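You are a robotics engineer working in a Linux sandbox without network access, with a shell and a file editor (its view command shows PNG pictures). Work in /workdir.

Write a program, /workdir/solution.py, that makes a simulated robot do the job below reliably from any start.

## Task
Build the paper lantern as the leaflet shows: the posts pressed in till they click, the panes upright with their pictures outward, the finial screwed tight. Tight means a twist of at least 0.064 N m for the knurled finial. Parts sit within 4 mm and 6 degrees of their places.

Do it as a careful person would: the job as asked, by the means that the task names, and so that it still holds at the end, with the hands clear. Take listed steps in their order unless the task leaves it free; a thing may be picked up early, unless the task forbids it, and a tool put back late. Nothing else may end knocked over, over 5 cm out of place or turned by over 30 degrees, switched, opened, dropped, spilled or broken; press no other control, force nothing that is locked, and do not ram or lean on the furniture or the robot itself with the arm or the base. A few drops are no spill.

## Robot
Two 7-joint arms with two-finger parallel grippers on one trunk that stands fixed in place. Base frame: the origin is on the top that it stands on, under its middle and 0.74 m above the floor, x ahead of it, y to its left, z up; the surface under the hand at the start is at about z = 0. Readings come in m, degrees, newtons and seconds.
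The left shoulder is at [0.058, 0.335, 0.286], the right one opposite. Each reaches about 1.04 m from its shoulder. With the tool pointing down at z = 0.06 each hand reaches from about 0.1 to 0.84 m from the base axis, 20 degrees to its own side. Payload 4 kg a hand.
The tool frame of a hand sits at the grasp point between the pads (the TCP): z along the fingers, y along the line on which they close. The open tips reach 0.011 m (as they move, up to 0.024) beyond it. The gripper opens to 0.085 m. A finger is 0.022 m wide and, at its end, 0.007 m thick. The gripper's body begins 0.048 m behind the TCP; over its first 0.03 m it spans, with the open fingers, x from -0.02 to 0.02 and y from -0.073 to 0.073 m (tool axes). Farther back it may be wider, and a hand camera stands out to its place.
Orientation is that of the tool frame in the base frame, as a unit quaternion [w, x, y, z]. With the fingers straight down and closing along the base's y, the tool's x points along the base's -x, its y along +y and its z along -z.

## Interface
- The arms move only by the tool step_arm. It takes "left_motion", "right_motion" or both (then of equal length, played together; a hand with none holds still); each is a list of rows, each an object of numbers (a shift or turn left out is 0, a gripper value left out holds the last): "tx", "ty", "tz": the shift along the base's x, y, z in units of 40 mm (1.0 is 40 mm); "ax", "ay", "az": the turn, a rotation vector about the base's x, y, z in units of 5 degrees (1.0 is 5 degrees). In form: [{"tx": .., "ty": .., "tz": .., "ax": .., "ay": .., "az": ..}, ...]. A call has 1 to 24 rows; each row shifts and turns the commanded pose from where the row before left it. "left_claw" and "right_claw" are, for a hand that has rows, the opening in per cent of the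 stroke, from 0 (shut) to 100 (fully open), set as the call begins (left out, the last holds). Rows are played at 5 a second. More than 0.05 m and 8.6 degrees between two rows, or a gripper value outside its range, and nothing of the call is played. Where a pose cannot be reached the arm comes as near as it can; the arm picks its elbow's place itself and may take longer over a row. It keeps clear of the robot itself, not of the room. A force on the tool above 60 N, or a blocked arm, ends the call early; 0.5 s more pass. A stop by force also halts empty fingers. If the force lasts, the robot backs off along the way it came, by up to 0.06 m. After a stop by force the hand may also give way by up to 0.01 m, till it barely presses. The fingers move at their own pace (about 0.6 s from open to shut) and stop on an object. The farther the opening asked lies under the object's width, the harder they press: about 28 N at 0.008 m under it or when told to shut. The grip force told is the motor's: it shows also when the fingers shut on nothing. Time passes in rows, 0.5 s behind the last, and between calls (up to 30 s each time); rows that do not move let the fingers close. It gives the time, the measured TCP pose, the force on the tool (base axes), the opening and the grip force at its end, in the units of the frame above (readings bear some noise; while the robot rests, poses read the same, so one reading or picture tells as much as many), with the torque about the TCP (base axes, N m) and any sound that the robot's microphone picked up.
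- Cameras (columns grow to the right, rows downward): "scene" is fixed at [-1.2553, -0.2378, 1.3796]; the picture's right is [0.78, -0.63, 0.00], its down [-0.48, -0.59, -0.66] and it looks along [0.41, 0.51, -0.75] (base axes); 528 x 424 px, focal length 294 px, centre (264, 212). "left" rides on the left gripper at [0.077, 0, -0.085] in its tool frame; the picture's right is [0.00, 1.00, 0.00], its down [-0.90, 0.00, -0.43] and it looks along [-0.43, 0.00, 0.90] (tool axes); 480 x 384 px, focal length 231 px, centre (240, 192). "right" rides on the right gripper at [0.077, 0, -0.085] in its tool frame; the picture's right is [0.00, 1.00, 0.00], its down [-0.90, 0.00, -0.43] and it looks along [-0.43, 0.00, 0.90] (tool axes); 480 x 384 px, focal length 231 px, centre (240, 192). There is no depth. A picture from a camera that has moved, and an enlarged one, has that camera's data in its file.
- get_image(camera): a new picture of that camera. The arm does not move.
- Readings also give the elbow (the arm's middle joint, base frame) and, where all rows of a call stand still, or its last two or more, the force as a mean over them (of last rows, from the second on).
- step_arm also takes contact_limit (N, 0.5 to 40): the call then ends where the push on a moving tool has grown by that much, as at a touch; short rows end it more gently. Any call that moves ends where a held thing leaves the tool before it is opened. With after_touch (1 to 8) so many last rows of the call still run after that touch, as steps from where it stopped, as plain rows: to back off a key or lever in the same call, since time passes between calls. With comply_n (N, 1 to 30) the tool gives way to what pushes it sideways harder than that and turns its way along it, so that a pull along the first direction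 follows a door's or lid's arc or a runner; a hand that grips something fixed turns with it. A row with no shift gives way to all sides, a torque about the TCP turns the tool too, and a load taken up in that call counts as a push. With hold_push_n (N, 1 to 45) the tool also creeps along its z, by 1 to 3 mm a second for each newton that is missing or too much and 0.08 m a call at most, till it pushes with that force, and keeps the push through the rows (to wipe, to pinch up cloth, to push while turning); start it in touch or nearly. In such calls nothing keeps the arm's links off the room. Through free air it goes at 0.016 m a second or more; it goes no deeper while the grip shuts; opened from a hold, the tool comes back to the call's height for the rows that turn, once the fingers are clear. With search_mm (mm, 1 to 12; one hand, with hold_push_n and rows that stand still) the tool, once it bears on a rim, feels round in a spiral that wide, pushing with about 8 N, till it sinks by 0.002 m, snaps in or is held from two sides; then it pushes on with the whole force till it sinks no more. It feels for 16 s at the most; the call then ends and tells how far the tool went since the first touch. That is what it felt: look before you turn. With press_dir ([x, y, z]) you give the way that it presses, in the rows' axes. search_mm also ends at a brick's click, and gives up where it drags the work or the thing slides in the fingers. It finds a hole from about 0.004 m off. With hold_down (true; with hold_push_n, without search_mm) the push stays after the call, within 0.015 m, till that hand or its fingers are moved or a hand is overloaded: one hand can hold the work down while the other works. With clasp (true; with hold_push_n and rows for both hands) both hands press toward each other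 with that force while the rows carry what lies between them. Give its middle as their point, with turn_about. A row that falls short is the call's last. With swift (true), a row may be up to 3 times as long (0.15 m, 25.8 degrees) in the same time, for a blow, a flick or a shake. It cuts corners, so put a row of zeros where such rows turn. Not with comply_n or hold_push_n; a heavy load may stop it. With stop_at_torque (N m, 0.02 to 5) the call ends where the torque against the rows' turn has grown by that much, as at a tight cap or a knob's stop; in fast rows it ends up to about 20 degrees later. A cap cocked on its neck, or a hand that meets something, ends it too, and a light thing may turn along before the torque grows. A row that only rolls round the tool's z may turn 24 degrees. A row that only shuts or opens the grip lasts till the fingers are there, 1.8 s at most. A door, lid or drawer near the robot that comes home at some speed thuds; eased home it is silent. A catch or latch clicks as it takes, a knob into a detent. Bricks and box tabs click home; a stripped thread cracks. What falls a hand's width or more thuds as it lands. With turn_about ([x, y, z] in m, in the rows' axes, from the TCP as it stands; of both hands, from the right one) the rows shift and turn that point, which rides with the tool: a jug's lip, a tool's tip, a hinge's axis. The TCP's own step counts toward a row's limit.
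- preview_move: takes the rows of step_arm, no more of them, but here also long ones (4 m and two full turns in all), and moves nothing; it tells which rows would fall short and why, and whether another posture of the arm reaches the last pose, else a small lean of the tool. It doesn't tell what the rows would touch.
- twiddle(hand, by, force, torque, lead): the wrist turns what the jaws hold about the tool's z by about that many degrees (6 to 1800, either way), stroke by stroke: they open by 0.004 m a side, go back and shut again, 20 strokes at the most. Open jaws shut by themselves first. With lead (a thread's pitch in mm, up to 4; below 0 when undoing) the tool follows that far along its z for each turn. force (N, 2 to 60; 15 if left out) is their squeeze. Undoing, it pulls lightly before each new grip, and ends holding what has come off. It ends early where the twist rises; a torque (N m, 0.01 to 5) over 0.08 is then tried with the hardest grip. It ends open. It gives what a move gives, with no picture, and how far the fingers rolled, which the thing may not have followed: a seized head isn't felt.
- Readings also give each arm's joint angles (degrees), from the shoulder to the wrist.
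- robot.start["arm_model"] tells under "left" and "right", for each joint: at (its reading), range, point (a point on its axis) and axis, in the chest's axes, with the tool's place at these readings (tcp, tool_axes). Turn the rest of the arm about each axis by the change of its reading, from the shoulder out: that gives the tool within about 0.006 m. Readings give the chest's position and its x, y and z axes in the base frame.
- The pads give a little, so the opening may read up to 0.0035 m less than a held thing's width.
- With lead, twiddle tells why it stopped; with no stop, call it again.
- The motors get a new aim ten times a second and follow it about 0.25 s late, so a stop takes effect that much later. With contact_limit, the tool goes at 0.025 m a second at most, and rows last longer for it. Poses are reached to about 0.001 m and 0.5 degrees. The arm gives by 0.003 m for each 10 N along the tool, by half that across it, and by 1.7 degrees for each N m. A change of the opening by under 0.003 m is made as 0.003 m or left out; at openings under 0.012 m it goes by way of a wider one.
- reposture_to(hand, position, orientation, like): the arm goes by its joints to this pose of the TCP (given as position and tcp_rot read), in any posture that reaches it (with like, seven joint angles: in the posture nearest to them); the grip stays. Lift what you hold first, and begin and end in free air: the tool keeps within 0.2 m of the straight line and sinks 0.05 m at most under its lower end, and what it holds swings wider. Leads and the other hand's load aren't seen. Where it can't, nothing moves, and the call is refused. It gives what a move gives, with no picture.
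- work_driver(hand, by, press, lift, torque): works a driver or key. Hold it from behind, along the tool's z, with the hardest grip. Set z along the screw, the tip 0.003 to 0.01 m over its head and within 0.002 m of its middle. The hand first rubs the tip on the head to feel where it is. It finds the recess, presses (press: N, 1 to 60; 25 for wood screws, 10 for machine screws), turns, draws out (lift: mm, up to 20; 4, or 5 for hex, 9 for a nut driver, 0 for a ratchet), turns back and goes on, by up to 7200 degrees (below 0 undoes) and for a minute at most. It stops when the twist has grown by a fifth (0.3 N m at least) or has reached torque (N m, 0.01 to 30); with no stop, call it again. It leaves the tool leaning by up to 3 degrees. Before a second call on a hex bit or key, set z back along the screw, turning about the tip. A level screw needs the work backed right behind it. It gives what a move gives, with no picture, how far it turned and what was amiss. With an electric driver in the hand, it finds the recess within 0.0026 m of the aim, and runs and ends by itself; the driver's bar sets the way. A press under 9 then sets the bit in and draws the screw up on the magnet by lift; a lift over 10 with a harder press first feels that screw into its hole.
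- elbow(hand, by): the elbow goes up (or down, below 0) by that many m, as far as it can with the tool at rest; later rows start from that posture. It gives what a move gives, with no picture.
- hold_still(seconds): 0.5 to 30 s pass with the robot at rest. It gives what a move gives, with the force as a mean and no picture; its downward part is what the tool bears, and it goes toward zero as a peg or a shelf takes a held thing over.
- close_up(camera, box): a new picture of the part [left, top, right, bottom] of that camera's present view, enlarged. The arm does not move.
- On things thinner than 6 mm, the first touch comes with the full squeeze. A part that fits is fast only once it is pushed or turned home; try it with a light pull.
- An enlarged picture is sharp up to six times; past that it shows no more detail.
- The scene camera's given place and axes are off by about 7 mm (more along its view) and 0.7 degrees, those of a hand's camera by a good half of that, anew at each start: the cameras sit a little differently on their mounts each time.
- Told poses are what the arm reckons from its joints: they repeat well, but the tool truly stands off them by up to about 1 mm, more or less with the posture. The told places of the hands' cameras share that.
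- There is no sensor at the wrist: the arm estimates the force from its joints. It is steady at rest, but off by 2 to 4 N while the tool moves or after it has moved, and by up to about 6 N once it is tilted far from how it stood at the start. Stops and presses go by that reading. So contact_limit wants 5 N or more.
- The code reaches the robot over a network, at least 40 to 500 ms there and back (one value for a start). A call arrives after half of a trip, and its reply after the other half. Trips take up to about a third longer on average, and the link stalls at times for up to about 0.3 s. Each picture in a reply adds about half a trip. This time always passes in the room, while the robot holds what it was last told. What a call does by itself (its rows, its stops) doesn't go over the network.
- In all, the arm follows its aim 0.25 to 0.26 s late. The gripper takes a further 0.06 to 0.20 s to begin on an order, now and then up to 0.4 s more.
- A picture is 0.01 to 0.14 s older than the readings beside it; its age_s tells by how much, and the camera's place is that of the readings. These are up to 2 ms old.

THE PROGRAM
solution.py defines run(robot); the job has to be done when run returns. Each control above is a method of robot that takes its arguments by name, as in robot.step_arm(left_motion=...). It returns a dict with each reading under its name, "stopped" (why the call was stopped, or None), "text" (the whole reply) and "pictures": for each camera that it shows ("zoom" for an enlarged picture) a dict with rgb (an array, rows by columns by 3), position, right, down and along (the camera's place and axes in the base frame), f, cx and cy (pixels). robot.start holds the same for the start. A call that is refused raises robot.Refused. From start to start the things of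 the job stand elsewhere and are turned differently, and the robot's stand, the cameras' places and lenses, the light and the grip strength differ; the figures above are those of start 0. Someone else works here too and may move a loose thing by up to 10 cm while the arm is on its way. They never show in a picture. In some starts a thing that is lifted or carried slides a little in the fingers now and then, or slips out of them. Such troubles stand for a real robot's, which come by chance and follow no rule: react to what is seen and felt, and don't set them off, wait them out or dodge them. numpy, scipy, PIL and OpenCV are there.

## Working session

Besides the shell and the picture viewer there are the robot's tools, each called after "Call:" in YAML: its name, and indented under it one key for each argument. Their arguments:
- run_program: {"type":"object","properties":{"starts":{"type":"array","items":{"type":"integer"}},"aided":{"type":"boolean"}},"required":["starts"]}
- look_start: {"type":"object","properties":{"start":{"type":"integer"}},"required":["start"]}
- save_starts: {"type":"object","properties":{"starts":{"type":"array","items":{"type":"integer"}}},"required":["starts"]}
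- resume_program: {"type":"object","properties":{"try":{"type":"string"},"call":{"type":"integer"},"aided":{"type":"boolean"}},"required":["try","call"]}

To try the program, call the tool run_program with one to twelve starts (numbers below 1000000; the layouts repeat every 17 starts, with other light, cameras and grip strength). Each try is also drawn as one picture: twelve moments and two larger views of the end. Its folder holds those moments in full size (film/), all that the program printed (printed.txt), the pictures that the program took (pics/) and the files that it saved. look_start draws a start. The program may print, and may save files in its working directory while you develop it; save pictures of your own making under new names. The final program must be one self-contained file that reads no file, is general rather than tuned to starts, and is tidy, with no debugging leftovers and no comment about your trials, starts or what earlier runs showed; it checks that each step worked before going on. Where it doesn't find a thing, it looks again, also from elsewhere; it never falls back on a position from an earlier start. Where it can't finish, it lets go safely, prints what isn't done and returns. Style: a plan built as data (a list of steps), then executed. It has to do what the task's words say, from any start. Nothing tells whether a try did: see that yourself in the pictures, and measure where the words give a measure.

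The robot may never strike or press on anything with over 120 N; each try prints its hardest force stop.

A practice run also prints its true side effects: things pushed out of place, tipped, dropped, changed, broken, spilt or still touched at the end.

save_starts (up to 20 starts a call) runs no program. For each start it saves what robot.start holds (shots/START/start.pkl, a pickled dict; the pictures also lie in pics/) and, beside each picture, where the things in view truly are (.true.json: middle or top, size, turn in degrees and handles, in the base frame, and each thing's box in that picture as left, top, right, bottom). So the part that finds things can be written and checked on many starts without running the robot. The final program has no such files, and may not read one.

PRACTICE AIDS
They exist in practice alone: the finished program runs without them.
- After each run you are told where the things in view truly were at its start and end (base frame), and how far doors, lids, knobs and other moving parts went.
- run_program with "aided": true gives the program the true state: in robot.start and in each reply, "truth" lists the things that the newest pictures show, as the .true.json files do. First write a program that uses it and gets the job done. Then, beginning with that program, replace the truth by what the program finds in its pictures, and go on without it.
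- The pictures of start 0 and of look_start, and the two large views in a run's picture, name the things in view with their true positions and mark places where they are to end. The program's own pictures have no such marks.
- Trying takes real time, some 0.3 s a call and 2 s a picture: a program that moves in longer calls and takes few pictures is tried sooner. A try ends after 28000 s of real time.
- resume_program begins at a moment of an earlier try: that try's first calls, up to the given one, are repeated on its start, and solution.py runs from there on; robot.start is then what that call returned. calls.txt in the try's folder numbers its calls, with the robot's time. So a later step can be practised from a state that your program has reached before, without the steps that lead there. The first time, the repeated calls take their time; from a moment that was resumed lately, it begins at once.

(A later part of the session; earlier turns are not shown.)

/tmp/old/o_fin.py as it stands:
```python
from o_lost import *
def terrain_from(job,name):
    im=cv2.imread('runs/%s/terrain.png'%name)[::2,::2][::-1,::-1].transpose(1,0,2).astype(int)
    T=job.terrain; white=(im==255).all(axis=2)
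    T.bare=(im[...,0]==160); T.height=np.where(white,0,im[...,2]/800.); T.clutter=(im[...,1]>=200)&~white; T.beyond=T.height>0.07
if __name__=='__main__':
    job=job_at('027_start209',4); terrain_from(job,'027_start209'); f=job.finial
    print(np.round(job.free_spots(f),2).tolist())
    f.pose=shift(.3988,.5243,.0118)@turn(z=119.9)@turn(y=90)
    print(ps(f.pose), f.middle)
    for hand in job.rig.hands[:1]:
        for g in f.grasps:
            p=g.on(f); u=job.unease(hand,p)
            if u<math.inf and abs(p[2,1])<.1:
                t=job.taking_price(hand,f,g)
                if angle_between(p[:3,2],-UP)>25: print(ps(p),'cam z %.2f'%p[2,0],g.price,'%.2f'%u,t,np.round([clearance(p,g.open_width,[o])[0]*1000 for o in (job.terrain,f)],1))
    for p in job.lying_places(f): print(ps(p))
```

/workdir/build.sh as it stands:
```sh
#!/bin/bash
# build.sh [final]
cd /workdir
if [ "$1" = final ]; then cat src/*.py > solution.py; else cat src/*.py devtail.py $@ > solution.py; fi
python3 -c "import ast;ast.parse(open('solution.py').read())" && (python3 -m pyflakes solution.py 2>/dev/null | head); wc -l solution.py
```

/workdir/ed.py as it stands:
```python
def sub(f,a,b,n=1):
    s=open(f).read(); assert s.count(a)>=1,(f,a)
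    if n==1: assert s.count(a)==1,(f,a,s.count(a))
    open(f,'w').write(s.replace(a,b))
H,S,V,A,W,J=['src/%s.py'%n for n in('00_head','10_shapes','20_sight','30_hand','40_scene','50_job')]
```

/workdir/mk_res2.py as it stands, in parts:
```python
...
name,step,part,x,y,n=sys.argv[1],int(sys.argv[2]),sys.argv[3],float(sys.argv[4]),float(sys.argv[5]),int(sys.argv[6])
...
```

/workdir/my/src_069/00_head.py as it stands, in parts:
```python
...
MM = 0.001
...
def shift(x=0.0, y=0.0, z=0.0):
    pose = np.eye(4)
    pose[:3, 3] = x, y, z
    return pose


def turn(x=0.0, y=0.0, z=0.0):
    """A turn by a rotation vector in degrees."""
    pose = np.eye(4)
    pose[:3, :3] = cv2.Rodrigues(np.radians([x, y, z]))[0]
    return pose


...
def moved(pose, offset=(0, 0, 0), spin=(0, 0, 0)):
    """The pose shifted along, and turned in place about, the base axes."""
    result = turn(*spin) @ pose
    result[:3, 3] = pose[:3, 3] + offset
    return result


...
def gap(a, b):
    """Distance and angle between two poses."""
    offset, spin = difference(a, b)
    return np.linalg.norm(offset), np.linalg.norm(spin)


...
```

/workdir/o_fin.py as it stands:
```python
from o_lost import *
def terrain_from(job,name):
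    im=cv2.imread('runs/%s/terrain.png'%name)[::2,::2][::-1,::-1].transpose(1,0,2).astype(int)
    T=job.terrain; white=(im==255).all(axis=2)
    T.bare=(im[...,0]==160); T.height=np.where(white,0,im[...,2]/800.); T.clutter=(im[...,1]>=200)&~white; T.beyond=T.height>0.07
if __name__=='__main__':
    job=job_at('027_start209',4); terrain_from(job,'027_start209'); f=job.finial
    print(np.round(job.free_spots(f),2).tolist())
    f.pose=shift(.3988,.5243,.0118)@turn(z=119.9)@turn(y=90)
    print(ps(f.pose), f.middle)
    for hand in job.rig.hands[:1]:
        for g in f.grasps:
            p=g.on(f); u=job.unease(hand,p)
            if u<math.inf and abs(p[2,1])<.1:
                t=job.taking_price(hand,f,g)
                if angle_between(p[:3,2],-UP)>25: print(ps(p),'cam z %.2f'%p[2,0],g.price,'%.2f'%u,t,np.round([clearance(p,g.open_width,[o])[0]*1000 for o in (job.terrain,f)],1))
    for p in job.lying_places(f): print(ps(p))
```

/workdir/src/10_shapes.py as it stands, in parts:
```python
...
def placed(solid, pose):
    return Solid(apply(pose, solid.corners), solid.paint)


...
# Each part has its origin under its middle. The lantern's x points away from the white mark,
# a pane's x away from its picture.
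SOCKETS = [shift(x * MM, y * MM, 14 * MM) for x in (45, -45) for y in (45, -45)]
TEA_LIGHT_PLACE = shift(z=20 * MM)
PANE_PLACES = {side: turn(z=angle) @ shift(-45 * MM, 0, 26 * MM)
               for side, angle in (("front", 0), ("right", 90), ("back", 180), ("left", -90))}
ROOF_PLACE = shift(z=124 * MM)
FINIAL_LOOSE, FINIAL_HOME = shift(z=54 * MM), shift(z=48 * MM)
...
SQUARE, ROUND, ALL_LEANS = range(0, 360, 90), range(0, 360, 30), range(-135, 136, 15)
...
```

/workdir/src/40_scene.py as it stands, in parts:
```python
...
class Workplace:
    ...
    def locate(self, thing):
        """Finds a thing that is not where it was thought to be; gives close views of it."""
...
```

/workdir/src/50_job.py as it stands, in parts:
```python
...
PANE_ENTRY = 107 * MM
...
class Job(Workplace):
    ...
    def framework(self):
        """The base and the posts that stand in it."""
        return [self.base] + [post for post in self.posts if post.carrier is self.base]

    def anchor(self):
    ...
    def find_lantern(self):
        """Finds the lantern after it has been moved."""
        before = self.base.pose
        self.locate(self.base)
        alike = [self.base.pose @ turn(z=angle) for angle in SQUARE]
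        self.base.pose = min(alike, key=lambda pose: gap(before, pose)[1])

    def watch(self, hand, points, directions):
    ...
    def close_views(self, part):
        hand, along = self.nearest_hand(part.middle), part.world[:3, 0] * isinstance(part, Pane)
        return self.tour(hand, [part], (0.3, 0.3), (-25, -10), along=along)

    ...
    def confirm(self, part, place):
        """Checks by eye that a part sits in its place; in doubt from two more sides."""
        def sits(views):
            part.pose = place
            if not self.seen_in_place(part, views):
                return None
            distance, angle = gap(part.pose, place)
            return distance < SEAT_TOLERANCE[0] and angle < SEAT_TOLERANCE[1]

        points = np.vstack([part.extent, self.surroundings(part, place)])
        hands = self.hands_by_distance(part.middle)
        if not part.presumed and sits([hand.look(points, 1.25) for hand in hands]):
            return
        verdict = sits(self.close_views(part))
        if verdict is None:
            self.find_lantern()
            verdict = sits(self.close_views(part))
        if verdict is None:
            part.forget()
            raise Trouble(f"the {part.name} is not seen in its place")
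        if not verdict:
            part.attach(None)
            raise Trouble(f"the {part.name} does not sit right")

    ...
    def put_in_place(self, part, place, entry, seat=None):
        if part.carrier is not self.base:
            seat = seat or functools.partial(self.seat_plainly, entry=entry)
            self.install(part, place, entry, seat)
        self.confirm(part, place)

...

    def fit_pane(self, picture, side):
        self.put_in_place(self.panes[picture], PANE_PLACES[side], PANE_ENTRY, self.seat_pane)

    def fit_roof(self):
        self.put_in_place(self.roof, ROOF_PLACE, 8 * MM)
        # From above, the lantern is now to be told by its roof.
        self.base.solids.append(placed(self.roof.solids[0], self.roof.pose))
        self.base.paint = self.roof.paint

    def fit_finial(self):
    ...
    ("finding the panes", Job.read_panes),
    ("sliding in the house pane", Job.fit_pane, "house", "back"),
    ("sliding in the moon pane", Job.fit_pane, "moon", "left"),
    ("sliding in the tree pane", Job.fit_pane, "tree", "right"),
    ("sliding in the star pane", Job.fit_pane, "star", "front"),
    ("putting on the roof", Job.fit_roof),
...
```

```bash
cd /workdir && cat > e_79.py <<'E'
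from ed import *
sub(J,'''        """The base and the posts that stand in it."""
        return [self.base] + [post for post in self.posts if post.carrier is self.base]
''','''        """The base, and the posts and the roof that it bears."""
        return [self.base] + [p for p in (*self.posts, self.roof) if p.carrier is self.base]
''')
sub(J,'''        """Finds the lantern after it has been moved."""
        before = self.base.pose
        self.locate(self.base)
        alike = [self.base.pose @ turn(z=angle) for angle in SQUARE]
        self.base.pose = min(alike, key=lambda pose: gap(before, pose)[1])
''','''        """Finds the lantern after it has been moved; under its roof it is told by that."""
        base, before, bare = self.base, self.base.pose, (self.base.solids, self.base.paint)
        if self.roof.carrier is base:
            base.solids = [*base.solids, placed(self.roof.solids[0], self.roof.pose)]
            base.paint = self.roof.paint
        try:
            self.locate(base)
        finally:
            base.solids, base.paint = bare
        alike = [base.pose @ turn(z=angle) for angle in SQUARE]
        base.pose = min(alike, key=lambda pose: gap(before, pose)[1])
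''')
sub(J,'''        if verdict is None:
            self.find_lantern()
            verdict = sits(self.close_views(part))
''','''        if verdict is None and not part.presumed:
            with contextlib.suppress(Trouble):
                self.find_lantern()
            verdict = sits(self.close_views(part))
''')
sub(J,'''        # From above, the lantern is now to be told by its roof.
        self.base.solids.append(placed(self.roof.solids[0], self.roof.pose))
        self.base.paint = self.roof.paint
''','')
sub(J,'''    def fit_pane(self, picture, side):
        self.put_in_place(self.panes[picture], PANE_PLACES[side], PANE_ENTRY, self.seat_pane)
''','''    def fit_pane(self, picture, partner=None):
        """Slides a pane in. If no hand got at it, its partner in the leaflet's step goes first."""
        pane = self.panes[picture]
        hemmed_in = pane.pose is None and self.used[self.drag_clear, pane]
        if hemmed_in and partner and self.panes[partner].carrier is not self.base:
            self.fit_pane(partner)
        self.put_in_place(pane, PANE_PLACES[picture], PANE_ENTRY, self.seat_pane)
''')
sub(J,'''"house", "back"),''','''"house", "moon"),''')
sub(J,'''"moon", "left"),''','''"moon"),''')
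sub(J,'''"tree", "right"),''','''"tree", "star"),''')
sub(J,'''"star", "front"),''','''"star"),''')
sub(S,'''PANE_PLACES = {side: turn(z=angle) @ shift(-45 * MM, 0, 26 * MM)
               for side, angle in (("front", 0), ("right", 90), ("back", 180), ("left", -90))}
''','''PANE_PLACES = {picture: turn(z=angle) @ shift(-45 * MM, 0, 26 * MM)
               for picture, angle in (("star", 0), ("tree", 90), ("house", 180), ("moon", -90))}
''')
sub(S,'''# a pane's x away from its picture.
''','''# a pane's x away from its picture. The star is at the front, over the mark, the tree on the
# right, the house at the back and the moon on the left.
''')
E
python3 e_79.py; awk 'length>100' src/*.py; grep -n "presumed" src/*.py | cut -c1-140; python3 mk_res2.py 077_start367 15 roof .319 -.041 4 && ./build.sh my/x_resume.py
```

```text
src/10_shapes.py:155:    round it is, and presumed while it is only thought to have dropped into its place.
src/10_shapes.py:163:        self.grasp, self.doubtful, self.presumed = None, False, False
src/50_job.py:166:        part.grasp, part.askew, part.presumed = grasp, False, False
src/50_job.py:637:        if not part.presumed and sits([hand.look(points, 1.25) for hand in hands]):
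src/50_job.py:640:        if verdict is None and not part.presumed:
src/50_job.py:707:            part.presumed = not part.presumed
src/50_job.py:708:            if part.presumed:
2948 solution.py
```

Call:
resume_program:
  try: "077_start367"
  call: 516
  aided: true

```text
start 367: the program ran to its end; ended at 1213 s after 108 calls; force stops 0; side effects: none; picture: runs/078_start367/film.png
truly, at the start (base frame, m): battery tea light middle [0.446, -0.02, 0.019], turned 62.0 degrees; star pane middle [0.246, 0.321, 0.058], turned -74.0 degrees; tree pane middle [0.207, 0.189, 0.058], turned -74.0 degrees; moon pane middle [0.175, 0.301, 0.058], turned -74.0 degrees; house pane middle [0.284, 0.212, 0.058], turned -74.0 degrees; lantern roof middle [0.419, -0.251, 0.029], turned -89.0 degrees; grooved post middle [0.252, -0.141, 0.069], turned -110.0 degrees; grooved post middle [0.308, -0.161, 0.069], turned -110.0 degrees; grooved post middle [0.231, -0.197, 0.069], turned -110.0 degrees; grooved post middle [0.288, -0.218, 0.069], turned -110.0 degrees; leaflet middle [0.604, -0.02, 0.133], turned -90.0 degrees; folded pink t-shirt middle [0.539, 0.335, 0.031], turned 91.0 degrees; post rack middle [0.27, -0.179, 0.011], turned -110.0 degrees; folded pink t-shirt middle [0.54, 0.343, 0.01], turned 89.0 degrees; pane rack middle [0.227, 0.255, 0.011], turned -74.0 degrees; lantern base middle [0.3, 0.0, 0.013], turned -90.0 degrees
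truly, at the end (base frame, m): tree pane middle [0.301, -0.045, 0.078], turned 0.0 degrees; moon pane middle [0.299, 0.045, 0.078], turned 180.0 degrees; lantern roof middle [0.299, -0.001, 0.153], turned -90.0 degrees; grooved post middle [0.255, 0.045, 0.073], turned -90.0 degrees; grooved post middle [0.255, -0.045, 0.073], turned -90.0 degrees; grooved post middle [0.345, 0.045, 0.073], turned -90.0 degrees; grooved post middle [0.345, -0.045, 0.073], turned -90.0 degrees; teal pen cap middle [0.501, -0.674, 0.036], turned 90.0 degrees; pink t-shirt middle [0.529, 0.683, 0.03], its own corners (two of the hem, then the upper outer ends) [[0.564, 0.672, 0.002], [0.554, 0.614, 0.002], [0.573, 0.651, 0.023], [0.494, 0.683, 0.002]], the middle of its top edge [0.496, 0.62, 0.002], 21% lying open
```

```bash
cd /workdir; cat runs/078_start367/printed.txt; grep -v "^      #" runs/078_start367/log.txt | cut -c1-230 | head -50; tail -5 runs/078_start367/log.txt | cut -c1-300
```

```text
STEP putting on the roof t857 call 0
   track001 t866 roof 0.91 (305.4 -10.0 131.9|y-178.9 t6.4) [308. -12. 160.] r0.22 views 2 call 7 cpu2.3 true [([0.308, -0.012, 0.159], 6)]
   search roof (288.8 -34.8 0.0|y0.0 t0.0) -0.06
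   track002 t882 roof 0.95 (305.6 -10.0 131.3|y-89.2 t6.1) [308. -12. 159.] r0.13 views 3 call 18 cpu3.4 true [([0.308, -0.012, 0.159], 6)]
   grasp roof right pick (309.9 -14.2 187.5|y90.8 t173.9) strain 0.00 place (299.7 0.5 182.1|y90.2 t179.9) strain 0.00 cpu0.3
   fit003 t895 roof 0.96 (305.8 -9.9 132.3|y-89.3 t6.2) | roof[0.1,0,1.0,0.3,-0.2,-0.1] cpu0.0
   home_in [0.1 0.1 0.6] -> [0.1 0.1 0.6] ang 0.31
   fit004 t900 roof 0.94 (305.9 -9.8 132.4|y-89.3 t6.6) | roof[0.3,-0.1,0.1,0.2,0.4,0] cpu0.0
   fit005 t907 base 0.80 (299.6 0.7 1.6|y0.2 t0.1) post 0.71  post 0.00  post 0.81  post 0.00  | base[-0.4,0.3,0,0,0,0] cpu0.1
   meas006 t914 roof 0.89 (298.9 -0.1 148.9|y-89.7 t0.5) 0.00/0.94/0.64/0.65/0.93/0.19 inhand [-0.1, -0.4, -0.6] [0.1, -0.2, -0.1] base (300.0 0.4 1.4|y0.0 t0.1) views 2
   home_in [-0.2 -0.7  0.3] -> [-0.3  0.1 -0.6] ang 0.42
   fit007 t925 roof 0.92 (299.8 0.7 125.3|y0.3 t0.2) base 0.48  post 0.91  post 0.76  post 0.86  post 0.00  | base[-0.2,-0.2,-0.3,0,0,-0.2] View[-0.2,0,0.8,0,0.1,0] roof[0.2,0.2,0.2,0.1,-0.2,0.5] cpu0.2
STEP putting on the finial t925 call 46
   grasp finial right pick (489.7 -509.8 26.4|y30.0 t180.0) strain 0.01 place (299.4 0.8 205.5|y30.3 t179.8) strain 0.00 cpu0.5
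   fit008 t934 finial 0.73 (489.2 -509.9 0.1|y-180.0 t0.0) | finia[-0.5,-0.1,-0.1,0,0,0] cpu0.0
   home_in [ 0.2 -0.6  0.8] -> [ 0.2 -0.6  0.8] ang 0.29
   fit009 t939 finial 0.90 (488.4 -510.1 0.2|y-180.0 t0.0) | finia[-0.8,-0.2,0.1,0,0,0] cpu0.0
   fit010 t948 roof 0.97 (300.1 0.5 125.3|y0.4 t0.2) | base[0.4,-0.2,0,0,0,0.2] cpu0.0
   meas011 t956 finial 0.91 (299.7 0.4 198.2|y-179.5 t0.9) 0.00/0.91/0.91/0.91/0.36/0.34 inhand [-0.3, -0.2, -1.0] [0.0, 0.5, 0.1] base (299.9 0.3 0.8|y-0.1 t0.1) views 2
   home_in [ 0.5  0.4 -0.4] -> [0.7 0.5 0.7] ang 0.45
   home_in [-0.   0.3  0.5] -> [-0.   0.1 -0.2] ang 0.33
   fit012 t981 finial 0.87 (300.0 0.8 178.6|y0.1 t1.0) base 0.54  post 0.00  post 0.20  post 0.00  post 0.00  roof 0.95  | base[0.3,0.4,0,0,0,-0.3] View[-0.2,-0.1,0.2,0,0.2,0] finia[-0.2,-0.2,-0.5,0.6,-0.5,0] cpu0.3
STEP screwing the finial tight t981 call 84
   grasp finial right pick (299.6 0.5 204.7|y60.1 t179.0) strain 0.00 place (299.6 0.5 204.7|y60.1 t179.0) strain 0.00 cpu0.4
   fit013 t988 finial 0.74 (300.1 0.7 178.5|y0.1 t1.0) | finia[0.1,0,-0.1,0,0,0] cpu0.0
   home_in [ 0.6 -0.2  0.7] -> [ 0.6 -0.2  0.7] ang 0.27
   fit014 t994 finial 0.89 (300.2 0.2 178.5|y0.1 t1.0) | finia[0.1,-0.6,0,0,0,0] cpu0.0
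   fit015 t1200 finial 0.87 (298.5 -0.2 171.7|y0.2 t0.8) base 0.67  post 0.00  post 0.00  post 0.00  post 0.00  roof 0.97  | base[-1.5,-1.2,-0.3,0.1,0,0.1] View[0,0,0,0,0,0] finia[-0.3,0.4,-1.0,-0.7,-0.4,0] cpu0.3
STEP standing clear t1200 call 103
END t1213
   fit015 t1200 finial 0.87 (298.5 -0.2 171.7|y0.2 t0.8) base 0.67  post 0.00  post 0.00  post 0.00  post 0.00  roof 0.97  | base[-1.5,-1.2,-0.3,0.1,0,0.1] View[0,0,0,0,0,0] finia[-0.3,0.4,-1.0,-0.7,-0.4,0] cpu0.3
STEP standing clear t1200 call 103
      #105 t1206.1 step r n15  P[370.1, -570.1, 419.6] F[-0.3, 0.1, -1.0] w35.3/0 J88,-28,90,76,31,102,-81 
      #106 t1212.6 repo r n0 {'hand': 'right', 'position': [0.37, -0.57, 0.42], 'orientation': [-0.0123407149398269, -0.7069990853988242, 0.7069990853988243, -0.0123407149398269], 'like': [-35.70083238006684, 9.596454946204275, 0.0, 75.20621089293782, 0.0, 94.02829402489378, -54.168220376300496]} P[
END t1213
```

View /workdir/runs/078_start367/film.png

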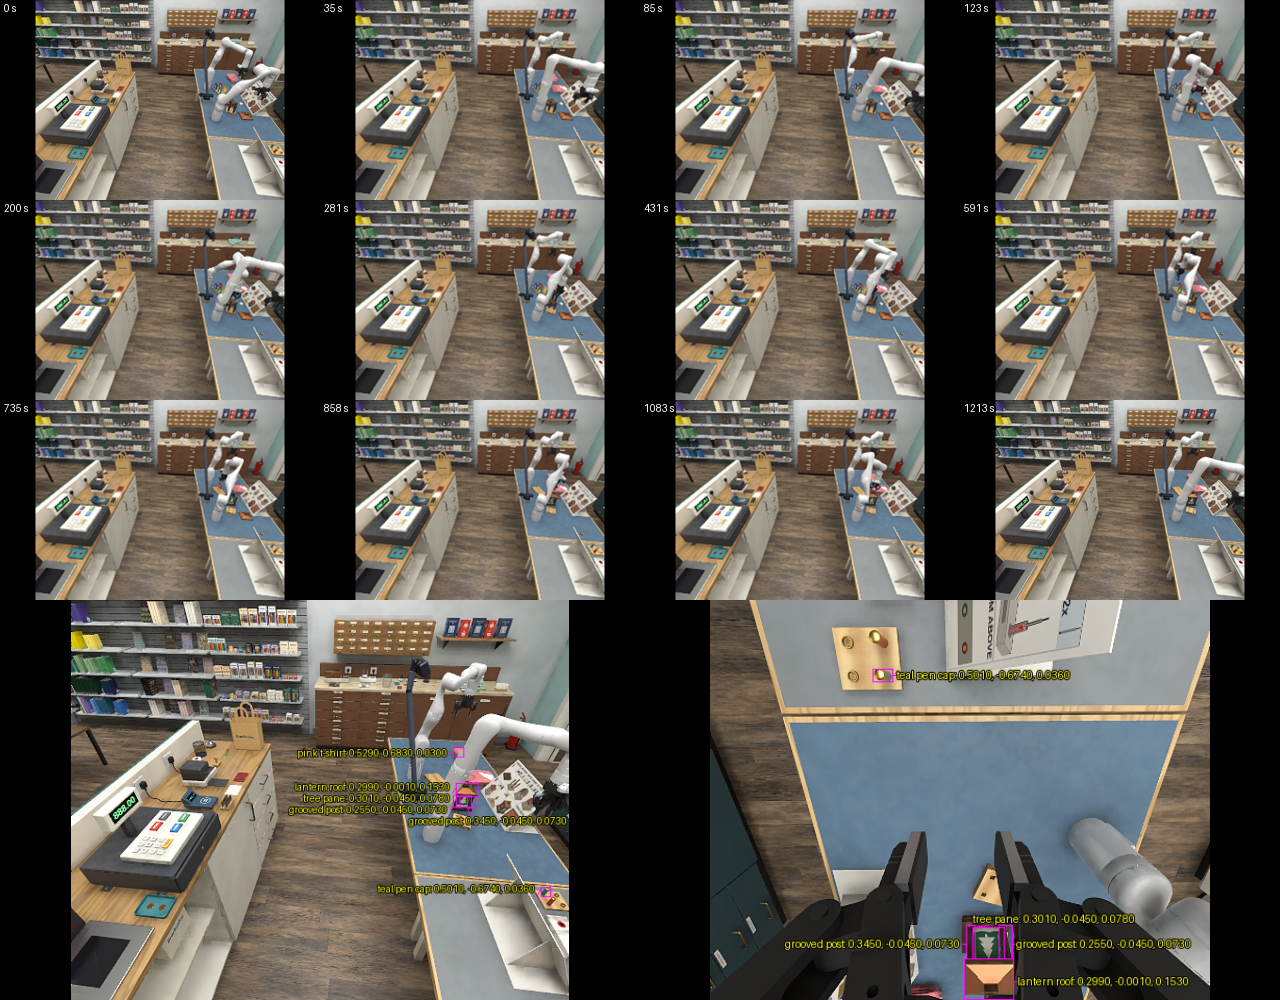

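```bash
cd /workdir && grep -n -A4 "DROP tree" runs/077_start374/log.txt | cut -c1-130; python3 mk_res2.py 077_start374 13 "tree pane" .283 .318 2 && ./build.sh my/x_resume.py
```

```text
529:   DROP tree pane (282.8 318.1 166.0|y-43.9 t0.2) share 0.75
530-      #473 t630.8 step l n3 {'left_claw': 19.3} P[280.0, 301.6, 265.6] F[-0.6, 0.5, -1.3] w15.8/0 J-15,-9,-19,122,-3,67,125 he
531-      #474 t632.6 step l n4 {'left_claw': 0.0} P[280.0, 301.7, 265.6] F[-0.5, 0.4, -1.2] w0.0/21 J-15,-9,-19,122,-3,67,125 
532-   TROUBLE t633 the tree pane has left the fingers
533-      #476 t634.5 step l n3 {'left_claw': 100.0} P[303.9, 259.8, 254.8] F[-0.7, 0.3, -1.5] w85.0/0 J-19,-5,-45,121,10,62,90 
2948 solution.py
```

Call:
resume_program:
  try: "077_start374"
  call: 474
  aided: true

```text
start 374: the program ran to its end; ended at 890 s after 189 calls; force stops 0; side effects: none; picture: runs/079_start374/film.png
truly, at the start (base frame, m): battery tea light middle [0.337, 0.007, 0.019], turned 74.0 degrees; star pane middle [0.427, 0.345, 0.058], turned -157.0 degrees; tree pane middle [0.291, 0.368, 0.058], turned -157.0 degrees; moon pane middle [0.398, 0.413, 0.058], turned -157.0 degrees; house pane middle [0.323, 0.294, 0.058], turned -157.0 degrees; lantern roof middle [0.211, -0.069, 0.029], turned -117.0 degrees; grooved post middle [0.075, 0.158, 0.069], turned -120.0 degrees; grooved post middle [0.127, 0.128, 0.069], turned -120.0 degrees; grooved post middle [0.045, 0.106, 0.069], turned -120.0 degrees; grooved post middle [0.097, 0.076, 0.069], turned -120.0 degrees; knurled finial middle [0.209, -0.229, 0.012], turned 171.0 degrees; leaflet middle [0.483, -0.088, 0.133], turned -135.0 degrees; lantern base middle [0.283, 0.141, 0.013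], turned -135.0 degrees; pane rack middle [0.359, 0.356, 0.011], turned -157.0 degrees; post rack middle [0.086, 0.117, 0.011], turned -120.0 degrees
truly, at the end (base frame, m): battery tea light middle [0.284, 0.142, 0.039], turned 29.0 degrees; star pane middle [0.252, 0.174, 0.078], turned -135.0 degrees; tree pane middle [0.374, 0.359, 0.023], turned -47.0 degrees; moon pane middle [0.315, 0.173, 0.078], turned 135.0 degrees; house pane middle [0.315, 0.11, 0.078], turned 45.0 degrees; lantern roof middle [0.211, -0.069, 0.029], turned -117.0 degrees; grooved post middle [0.22, 0.141, 0.073], turned -134.0 degrees; grooved post middle [0.283, 0.078, 0.073], turned -135.0 degrees; grooved post middle [0.283, 0.205, 0.073], turned -135.0 degrees; grooved post middle [0.347, 0.142, 0.073], turned -135.0 degrees; pane rack middle [0.359, 0.357, 0.011], turned -157.0 degrees; lantern base middle [0.283, 0.142, 0.013], turned -135.0 degrees; folded pink t-shirt middle [0.689, 0.209, 0.031], turned 46.0 degrees; folded pink t-shirt middle [0.695, 0.215, 0.01], turned 44.0 degrees; post rack middle [0.086, 0.117, 0.011], turned -120.0 degrees
sliding in the tree pane: no hand gets at the tree pane
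sliding in the tree pane: the fingers missed the tree pane
sliding in the tree pane: the tree pane has left the fingers
sliding in the tree pane: the tree pane has left the fingers
failed sliding in the tree pane
```

```bash
cd /workdir && grep -n -B5 -A3 "claw': 88.2" runs/079_start374/log.txt | cut -c1-190
```

```text
87-      #95 t768.2 step l n3  P[365.7, 364.5, 82.0] F[-1.3, -1.0, -0.8] w85.3/0 J-22,24,-19,131,17,26,-53 
88-      #96 t770.9 step l n10 {'contact_limit': 9.0} P[367.2, 363.7, 36.3] F[-1.2, 1.0, -1.1] w85.3/0 J-16,32,-12,133,21,16,-57 
89-   home_in [0.3 0.7 0. ] -> [0.3 0.7 0. ] ang 0.32
90-   fit015 t771 tree pane 0.96 (329.1 328.9 23.1|y25.6 t89.5) | tree [-0.1,-0.2,0,0.1,0.7,0.1] cpu0.0
91-      #98 t772.4 step l n3 {'contact_limit': 5.0} P[367.6, 364.4, 33.4] F[-0.8, 1.0, 1.4] w85.3/0 J-15,32,-11,133,22,16,-58 
92:      #99 t775.0 step l n4 {'left_claw': 88.2} P[367.9, 364.0, 37.6] F[-1.9, 0.5, 2.6] w76.0/2 J-16,31,-12,133,21,16,-57 stopped in row 4 (left hand): the held thing left the tool; the co
93-      #100 t776.8 step l n4 {'left_claw': 100.0} P[367.9, 363.8, 36.5] F[-1.8, 0.4, -2.4] w85.0/0 J-15,32,-11,132,22,17,-57 
94-      #101 t778.5 step l n5  P[366.0, 364.4, 106.1] F[-1.4, 0.2, -2.4] w85.0/0 J-23,21,-20,129,14,31,-50 
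95-   TROUBLE t778 the fingers missed the tree pane
--
126-      #138 t825.7 step l n3  P[367.6, 362.1, 81.6] F[-1.3, 0.3, -1.4] w85.0/0 J-9,23,-4,130,5,26,-42 
127-      #139 t828.4 step l n10 {'contact_limit': 9.0} P[368.7, 362.3, 36.3] F[0.0, 0.6, -1.0] w85.0/0 J-7,31,-2,132,6,16,-43 
128-   home_in [ 0.2  0.2 -0.1] -> [ 0.2  0.2 -0.1] ang 0.26
129-   fit021 t828 tree pane 0.95 (330.4 327.4 23.1|y22.6 t89.4) | tree [0,0,0.2,-0.3,0.3,0] cpu0.0
130-      #141 t830.0 step l n3 {'contact_limit': 5.0} P[369.1, 362.5, 32.9] F[-0.8, 1.8, 1.0] w85.3/0 J-7,32,-2,132,6,15,-43 
131:      #142 t832.7 step l n4 {'left_claw': 88.2} P[369.1, 362.6, 37.1] F[-2.0, 2.7, 5.1] w77.0/5 J-8,31,-3,133,6,15,-42 stopped in row 4 (left hand): the held thing left the tool; the com
132-      #144 t833.8 step l n5  P[369.7, 362.1, 49.8] F[-0.6, 0.9, -2.1] w75.6/0 J-8,28,-3,132,5,18,-42 stopped in row 3 (left hand): the held thing left the tool; the commanded pose is now
133-   TROUBLE t834 the tree pane has left the fingers
134-      #146 t836.8 step l n11  P[369.7, 362.1, 185.3] F[-1.4, -0.5, -2.6] w75.6/0 J-10,9,-5,122,2,48,-38 
--
164-      #181 t882.2 step l n3  P[371.7, 360.8, 81.2] F[-2.3, -0.2, -2.5] w85.3/0 J2,24,10,130,-9,27,-28 
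165-      #182 t884.6 step l n9 {'contact_limit': 9.0} P[371.8, 360.5, 36.0] F[-1.1, -0.4, -1.9] w85.3/0 J-0,31,7,132,-11,17,-26 
166-   home_in [ 0.5 -0.3  0.4] -> [ 0.5 -0.3  0.4] ang 0.24
167-   fit027 t885 tree pane 0.96 (333.2 324.4 23.1|y54.2 t89.4) | tree [-0.9,-0.4,0,0.1,0.1,0] cpu0.0
168-      #184 t886.5 step l n3 {'contact_limit': 5.0} P[372.0, 360.5, 32.8] F[-1.4, 1.4, 0.2] w85.3/0 J-0,32,7,132,-12,16,-25 stopped in row 3 (left hand): the force on the tool changed by 
169:      #185 t888.8 step l n4 {'left_claw': 88.2} P[371.4, 361.4, 35.3] F[-2.3, 1.2, 4.4] w78.8/8 J-1,31,7,132,-12,17,-25 stopped in row 4 (left hand): the held thing left the tool; the co
170-      #187 t889.9 step l n5  P[371.9, 361.0, 45.4] F[-1.1, 1.0, -0.7] w74.5/0 J-1,30,7,131,-11,19,-25 stopped in row 3 (left hand): the held thing left the tool; the commanded pose is no
171-   TROUBLE t890 the tree pane has left the fingers
172-END t890
```

```bash
cd /workdir && ls && wc -l src/*.py && cat build.sh && ls my | head -100
```

```text
__pycache__
build.sh
chain.sh
chk.py
cstat.py
dat.py
devtail.py
dv.py
e.py
e_75.py
e_76.py
e_77.py
e_78.py
e_79.py
ed.py
lc.sh
lg.sh
lib0.py
log.txt
mk_res2.py
mk_resume.py
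mm.py
mont.py
my
o_1021.py
o_1021b.py
o_1042.py
o_1042b.py
o_1053.py
o_234.py
o_cal.py
o_calls.py
o_catch.py
o_chain.py
o_col.py
o_drift.py
o_end.py
o_exp.py
o_f2.py
o_feas.py
o_fig.py
o_fin.py
o_fin2.py
o_flat.py
o_flip.py
o_flip2.py
o_gr.py
o_hov.py
o_jump.py
o_lay.py
o_like.py
o_like2.py
o_like3.py
o_like4.py
o_lost.py
o_map.py
o_mc.py
o_mcp.py
o_mcp2.py
o_meas.py
o_over.py
o_pane.py
o_post.py
o_rank.py
o_rank2.py
o_rank3.py
o_rank4.py
o_shape.py
o_shape2.py
o_sheet.py
o_side.py
o_slips.py
o_spots.py
o_sur.py
o_t75.py
o_tea.py
o_top.py
o_tpl.py
o_trk.py
o_trk2.py
o_up.py
o_up2.py
o_way.py
off.py
pics
runs
shots
solution.py
src
start0
t_survey.py
tab.py
tile.py
tr.py
   151 src/00_head.py
   356 src/10_shapes.py
   540 src/20_sight.py
   366 src/30_hand.py
   532 src/40_scene.py
   865 src/50_job.py
  2810 total
#!/bin/bash
# build.sh [final]
cd /workdir
if [ "$1" = final ]; then cat src/*.py > solution.py; else cat src/*.py devtail.py $@ > solution.py; fi
python3 -c "import ast;ast.parse(open('solution.py').read())" && (python3 -m pyflakes solution.py 2>/dev/null | head); wc -l solution.py
1.txt
2.txt
S.pkl
a.png
b.png
d1.py
d2.py
e1.py
e2.py
e3.py
e4.py
e_67.py
e_74.py
e_tidy1.py
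e_tidy2.py
end_041.png
end_049.png
end_059.png
end_063.png
end_069.png
ex1.py
ex2.py
final_039.py
final_042.py
final_047.py
final_049.py
final_058.py
final_063.py
final_069.py
m0.png
m1.png
m2.png
probe_tail.py
rank0.pkl
rank1.pkl
s_f.png
s_r.png
s_t.png
shape_f.pkl
shape_r.pkl
shape_t.pkl
sheet.png
sheet1.png
src_016
src_017
src_019
src_020
src_024
src_026
src_028
src_031
src_033
src_039
src_042
src_058
src_063
src_069
top.txt
tpl.pkl
trk0.pkl
trk1.pkl
x_bias.py
x_cfg.py
x_drop.py
x_fin.py
x_fish.py
x_hem.py
x_resume.py
x_short.py
x_stick.py
x_stick2.py
x_stick3.py
```

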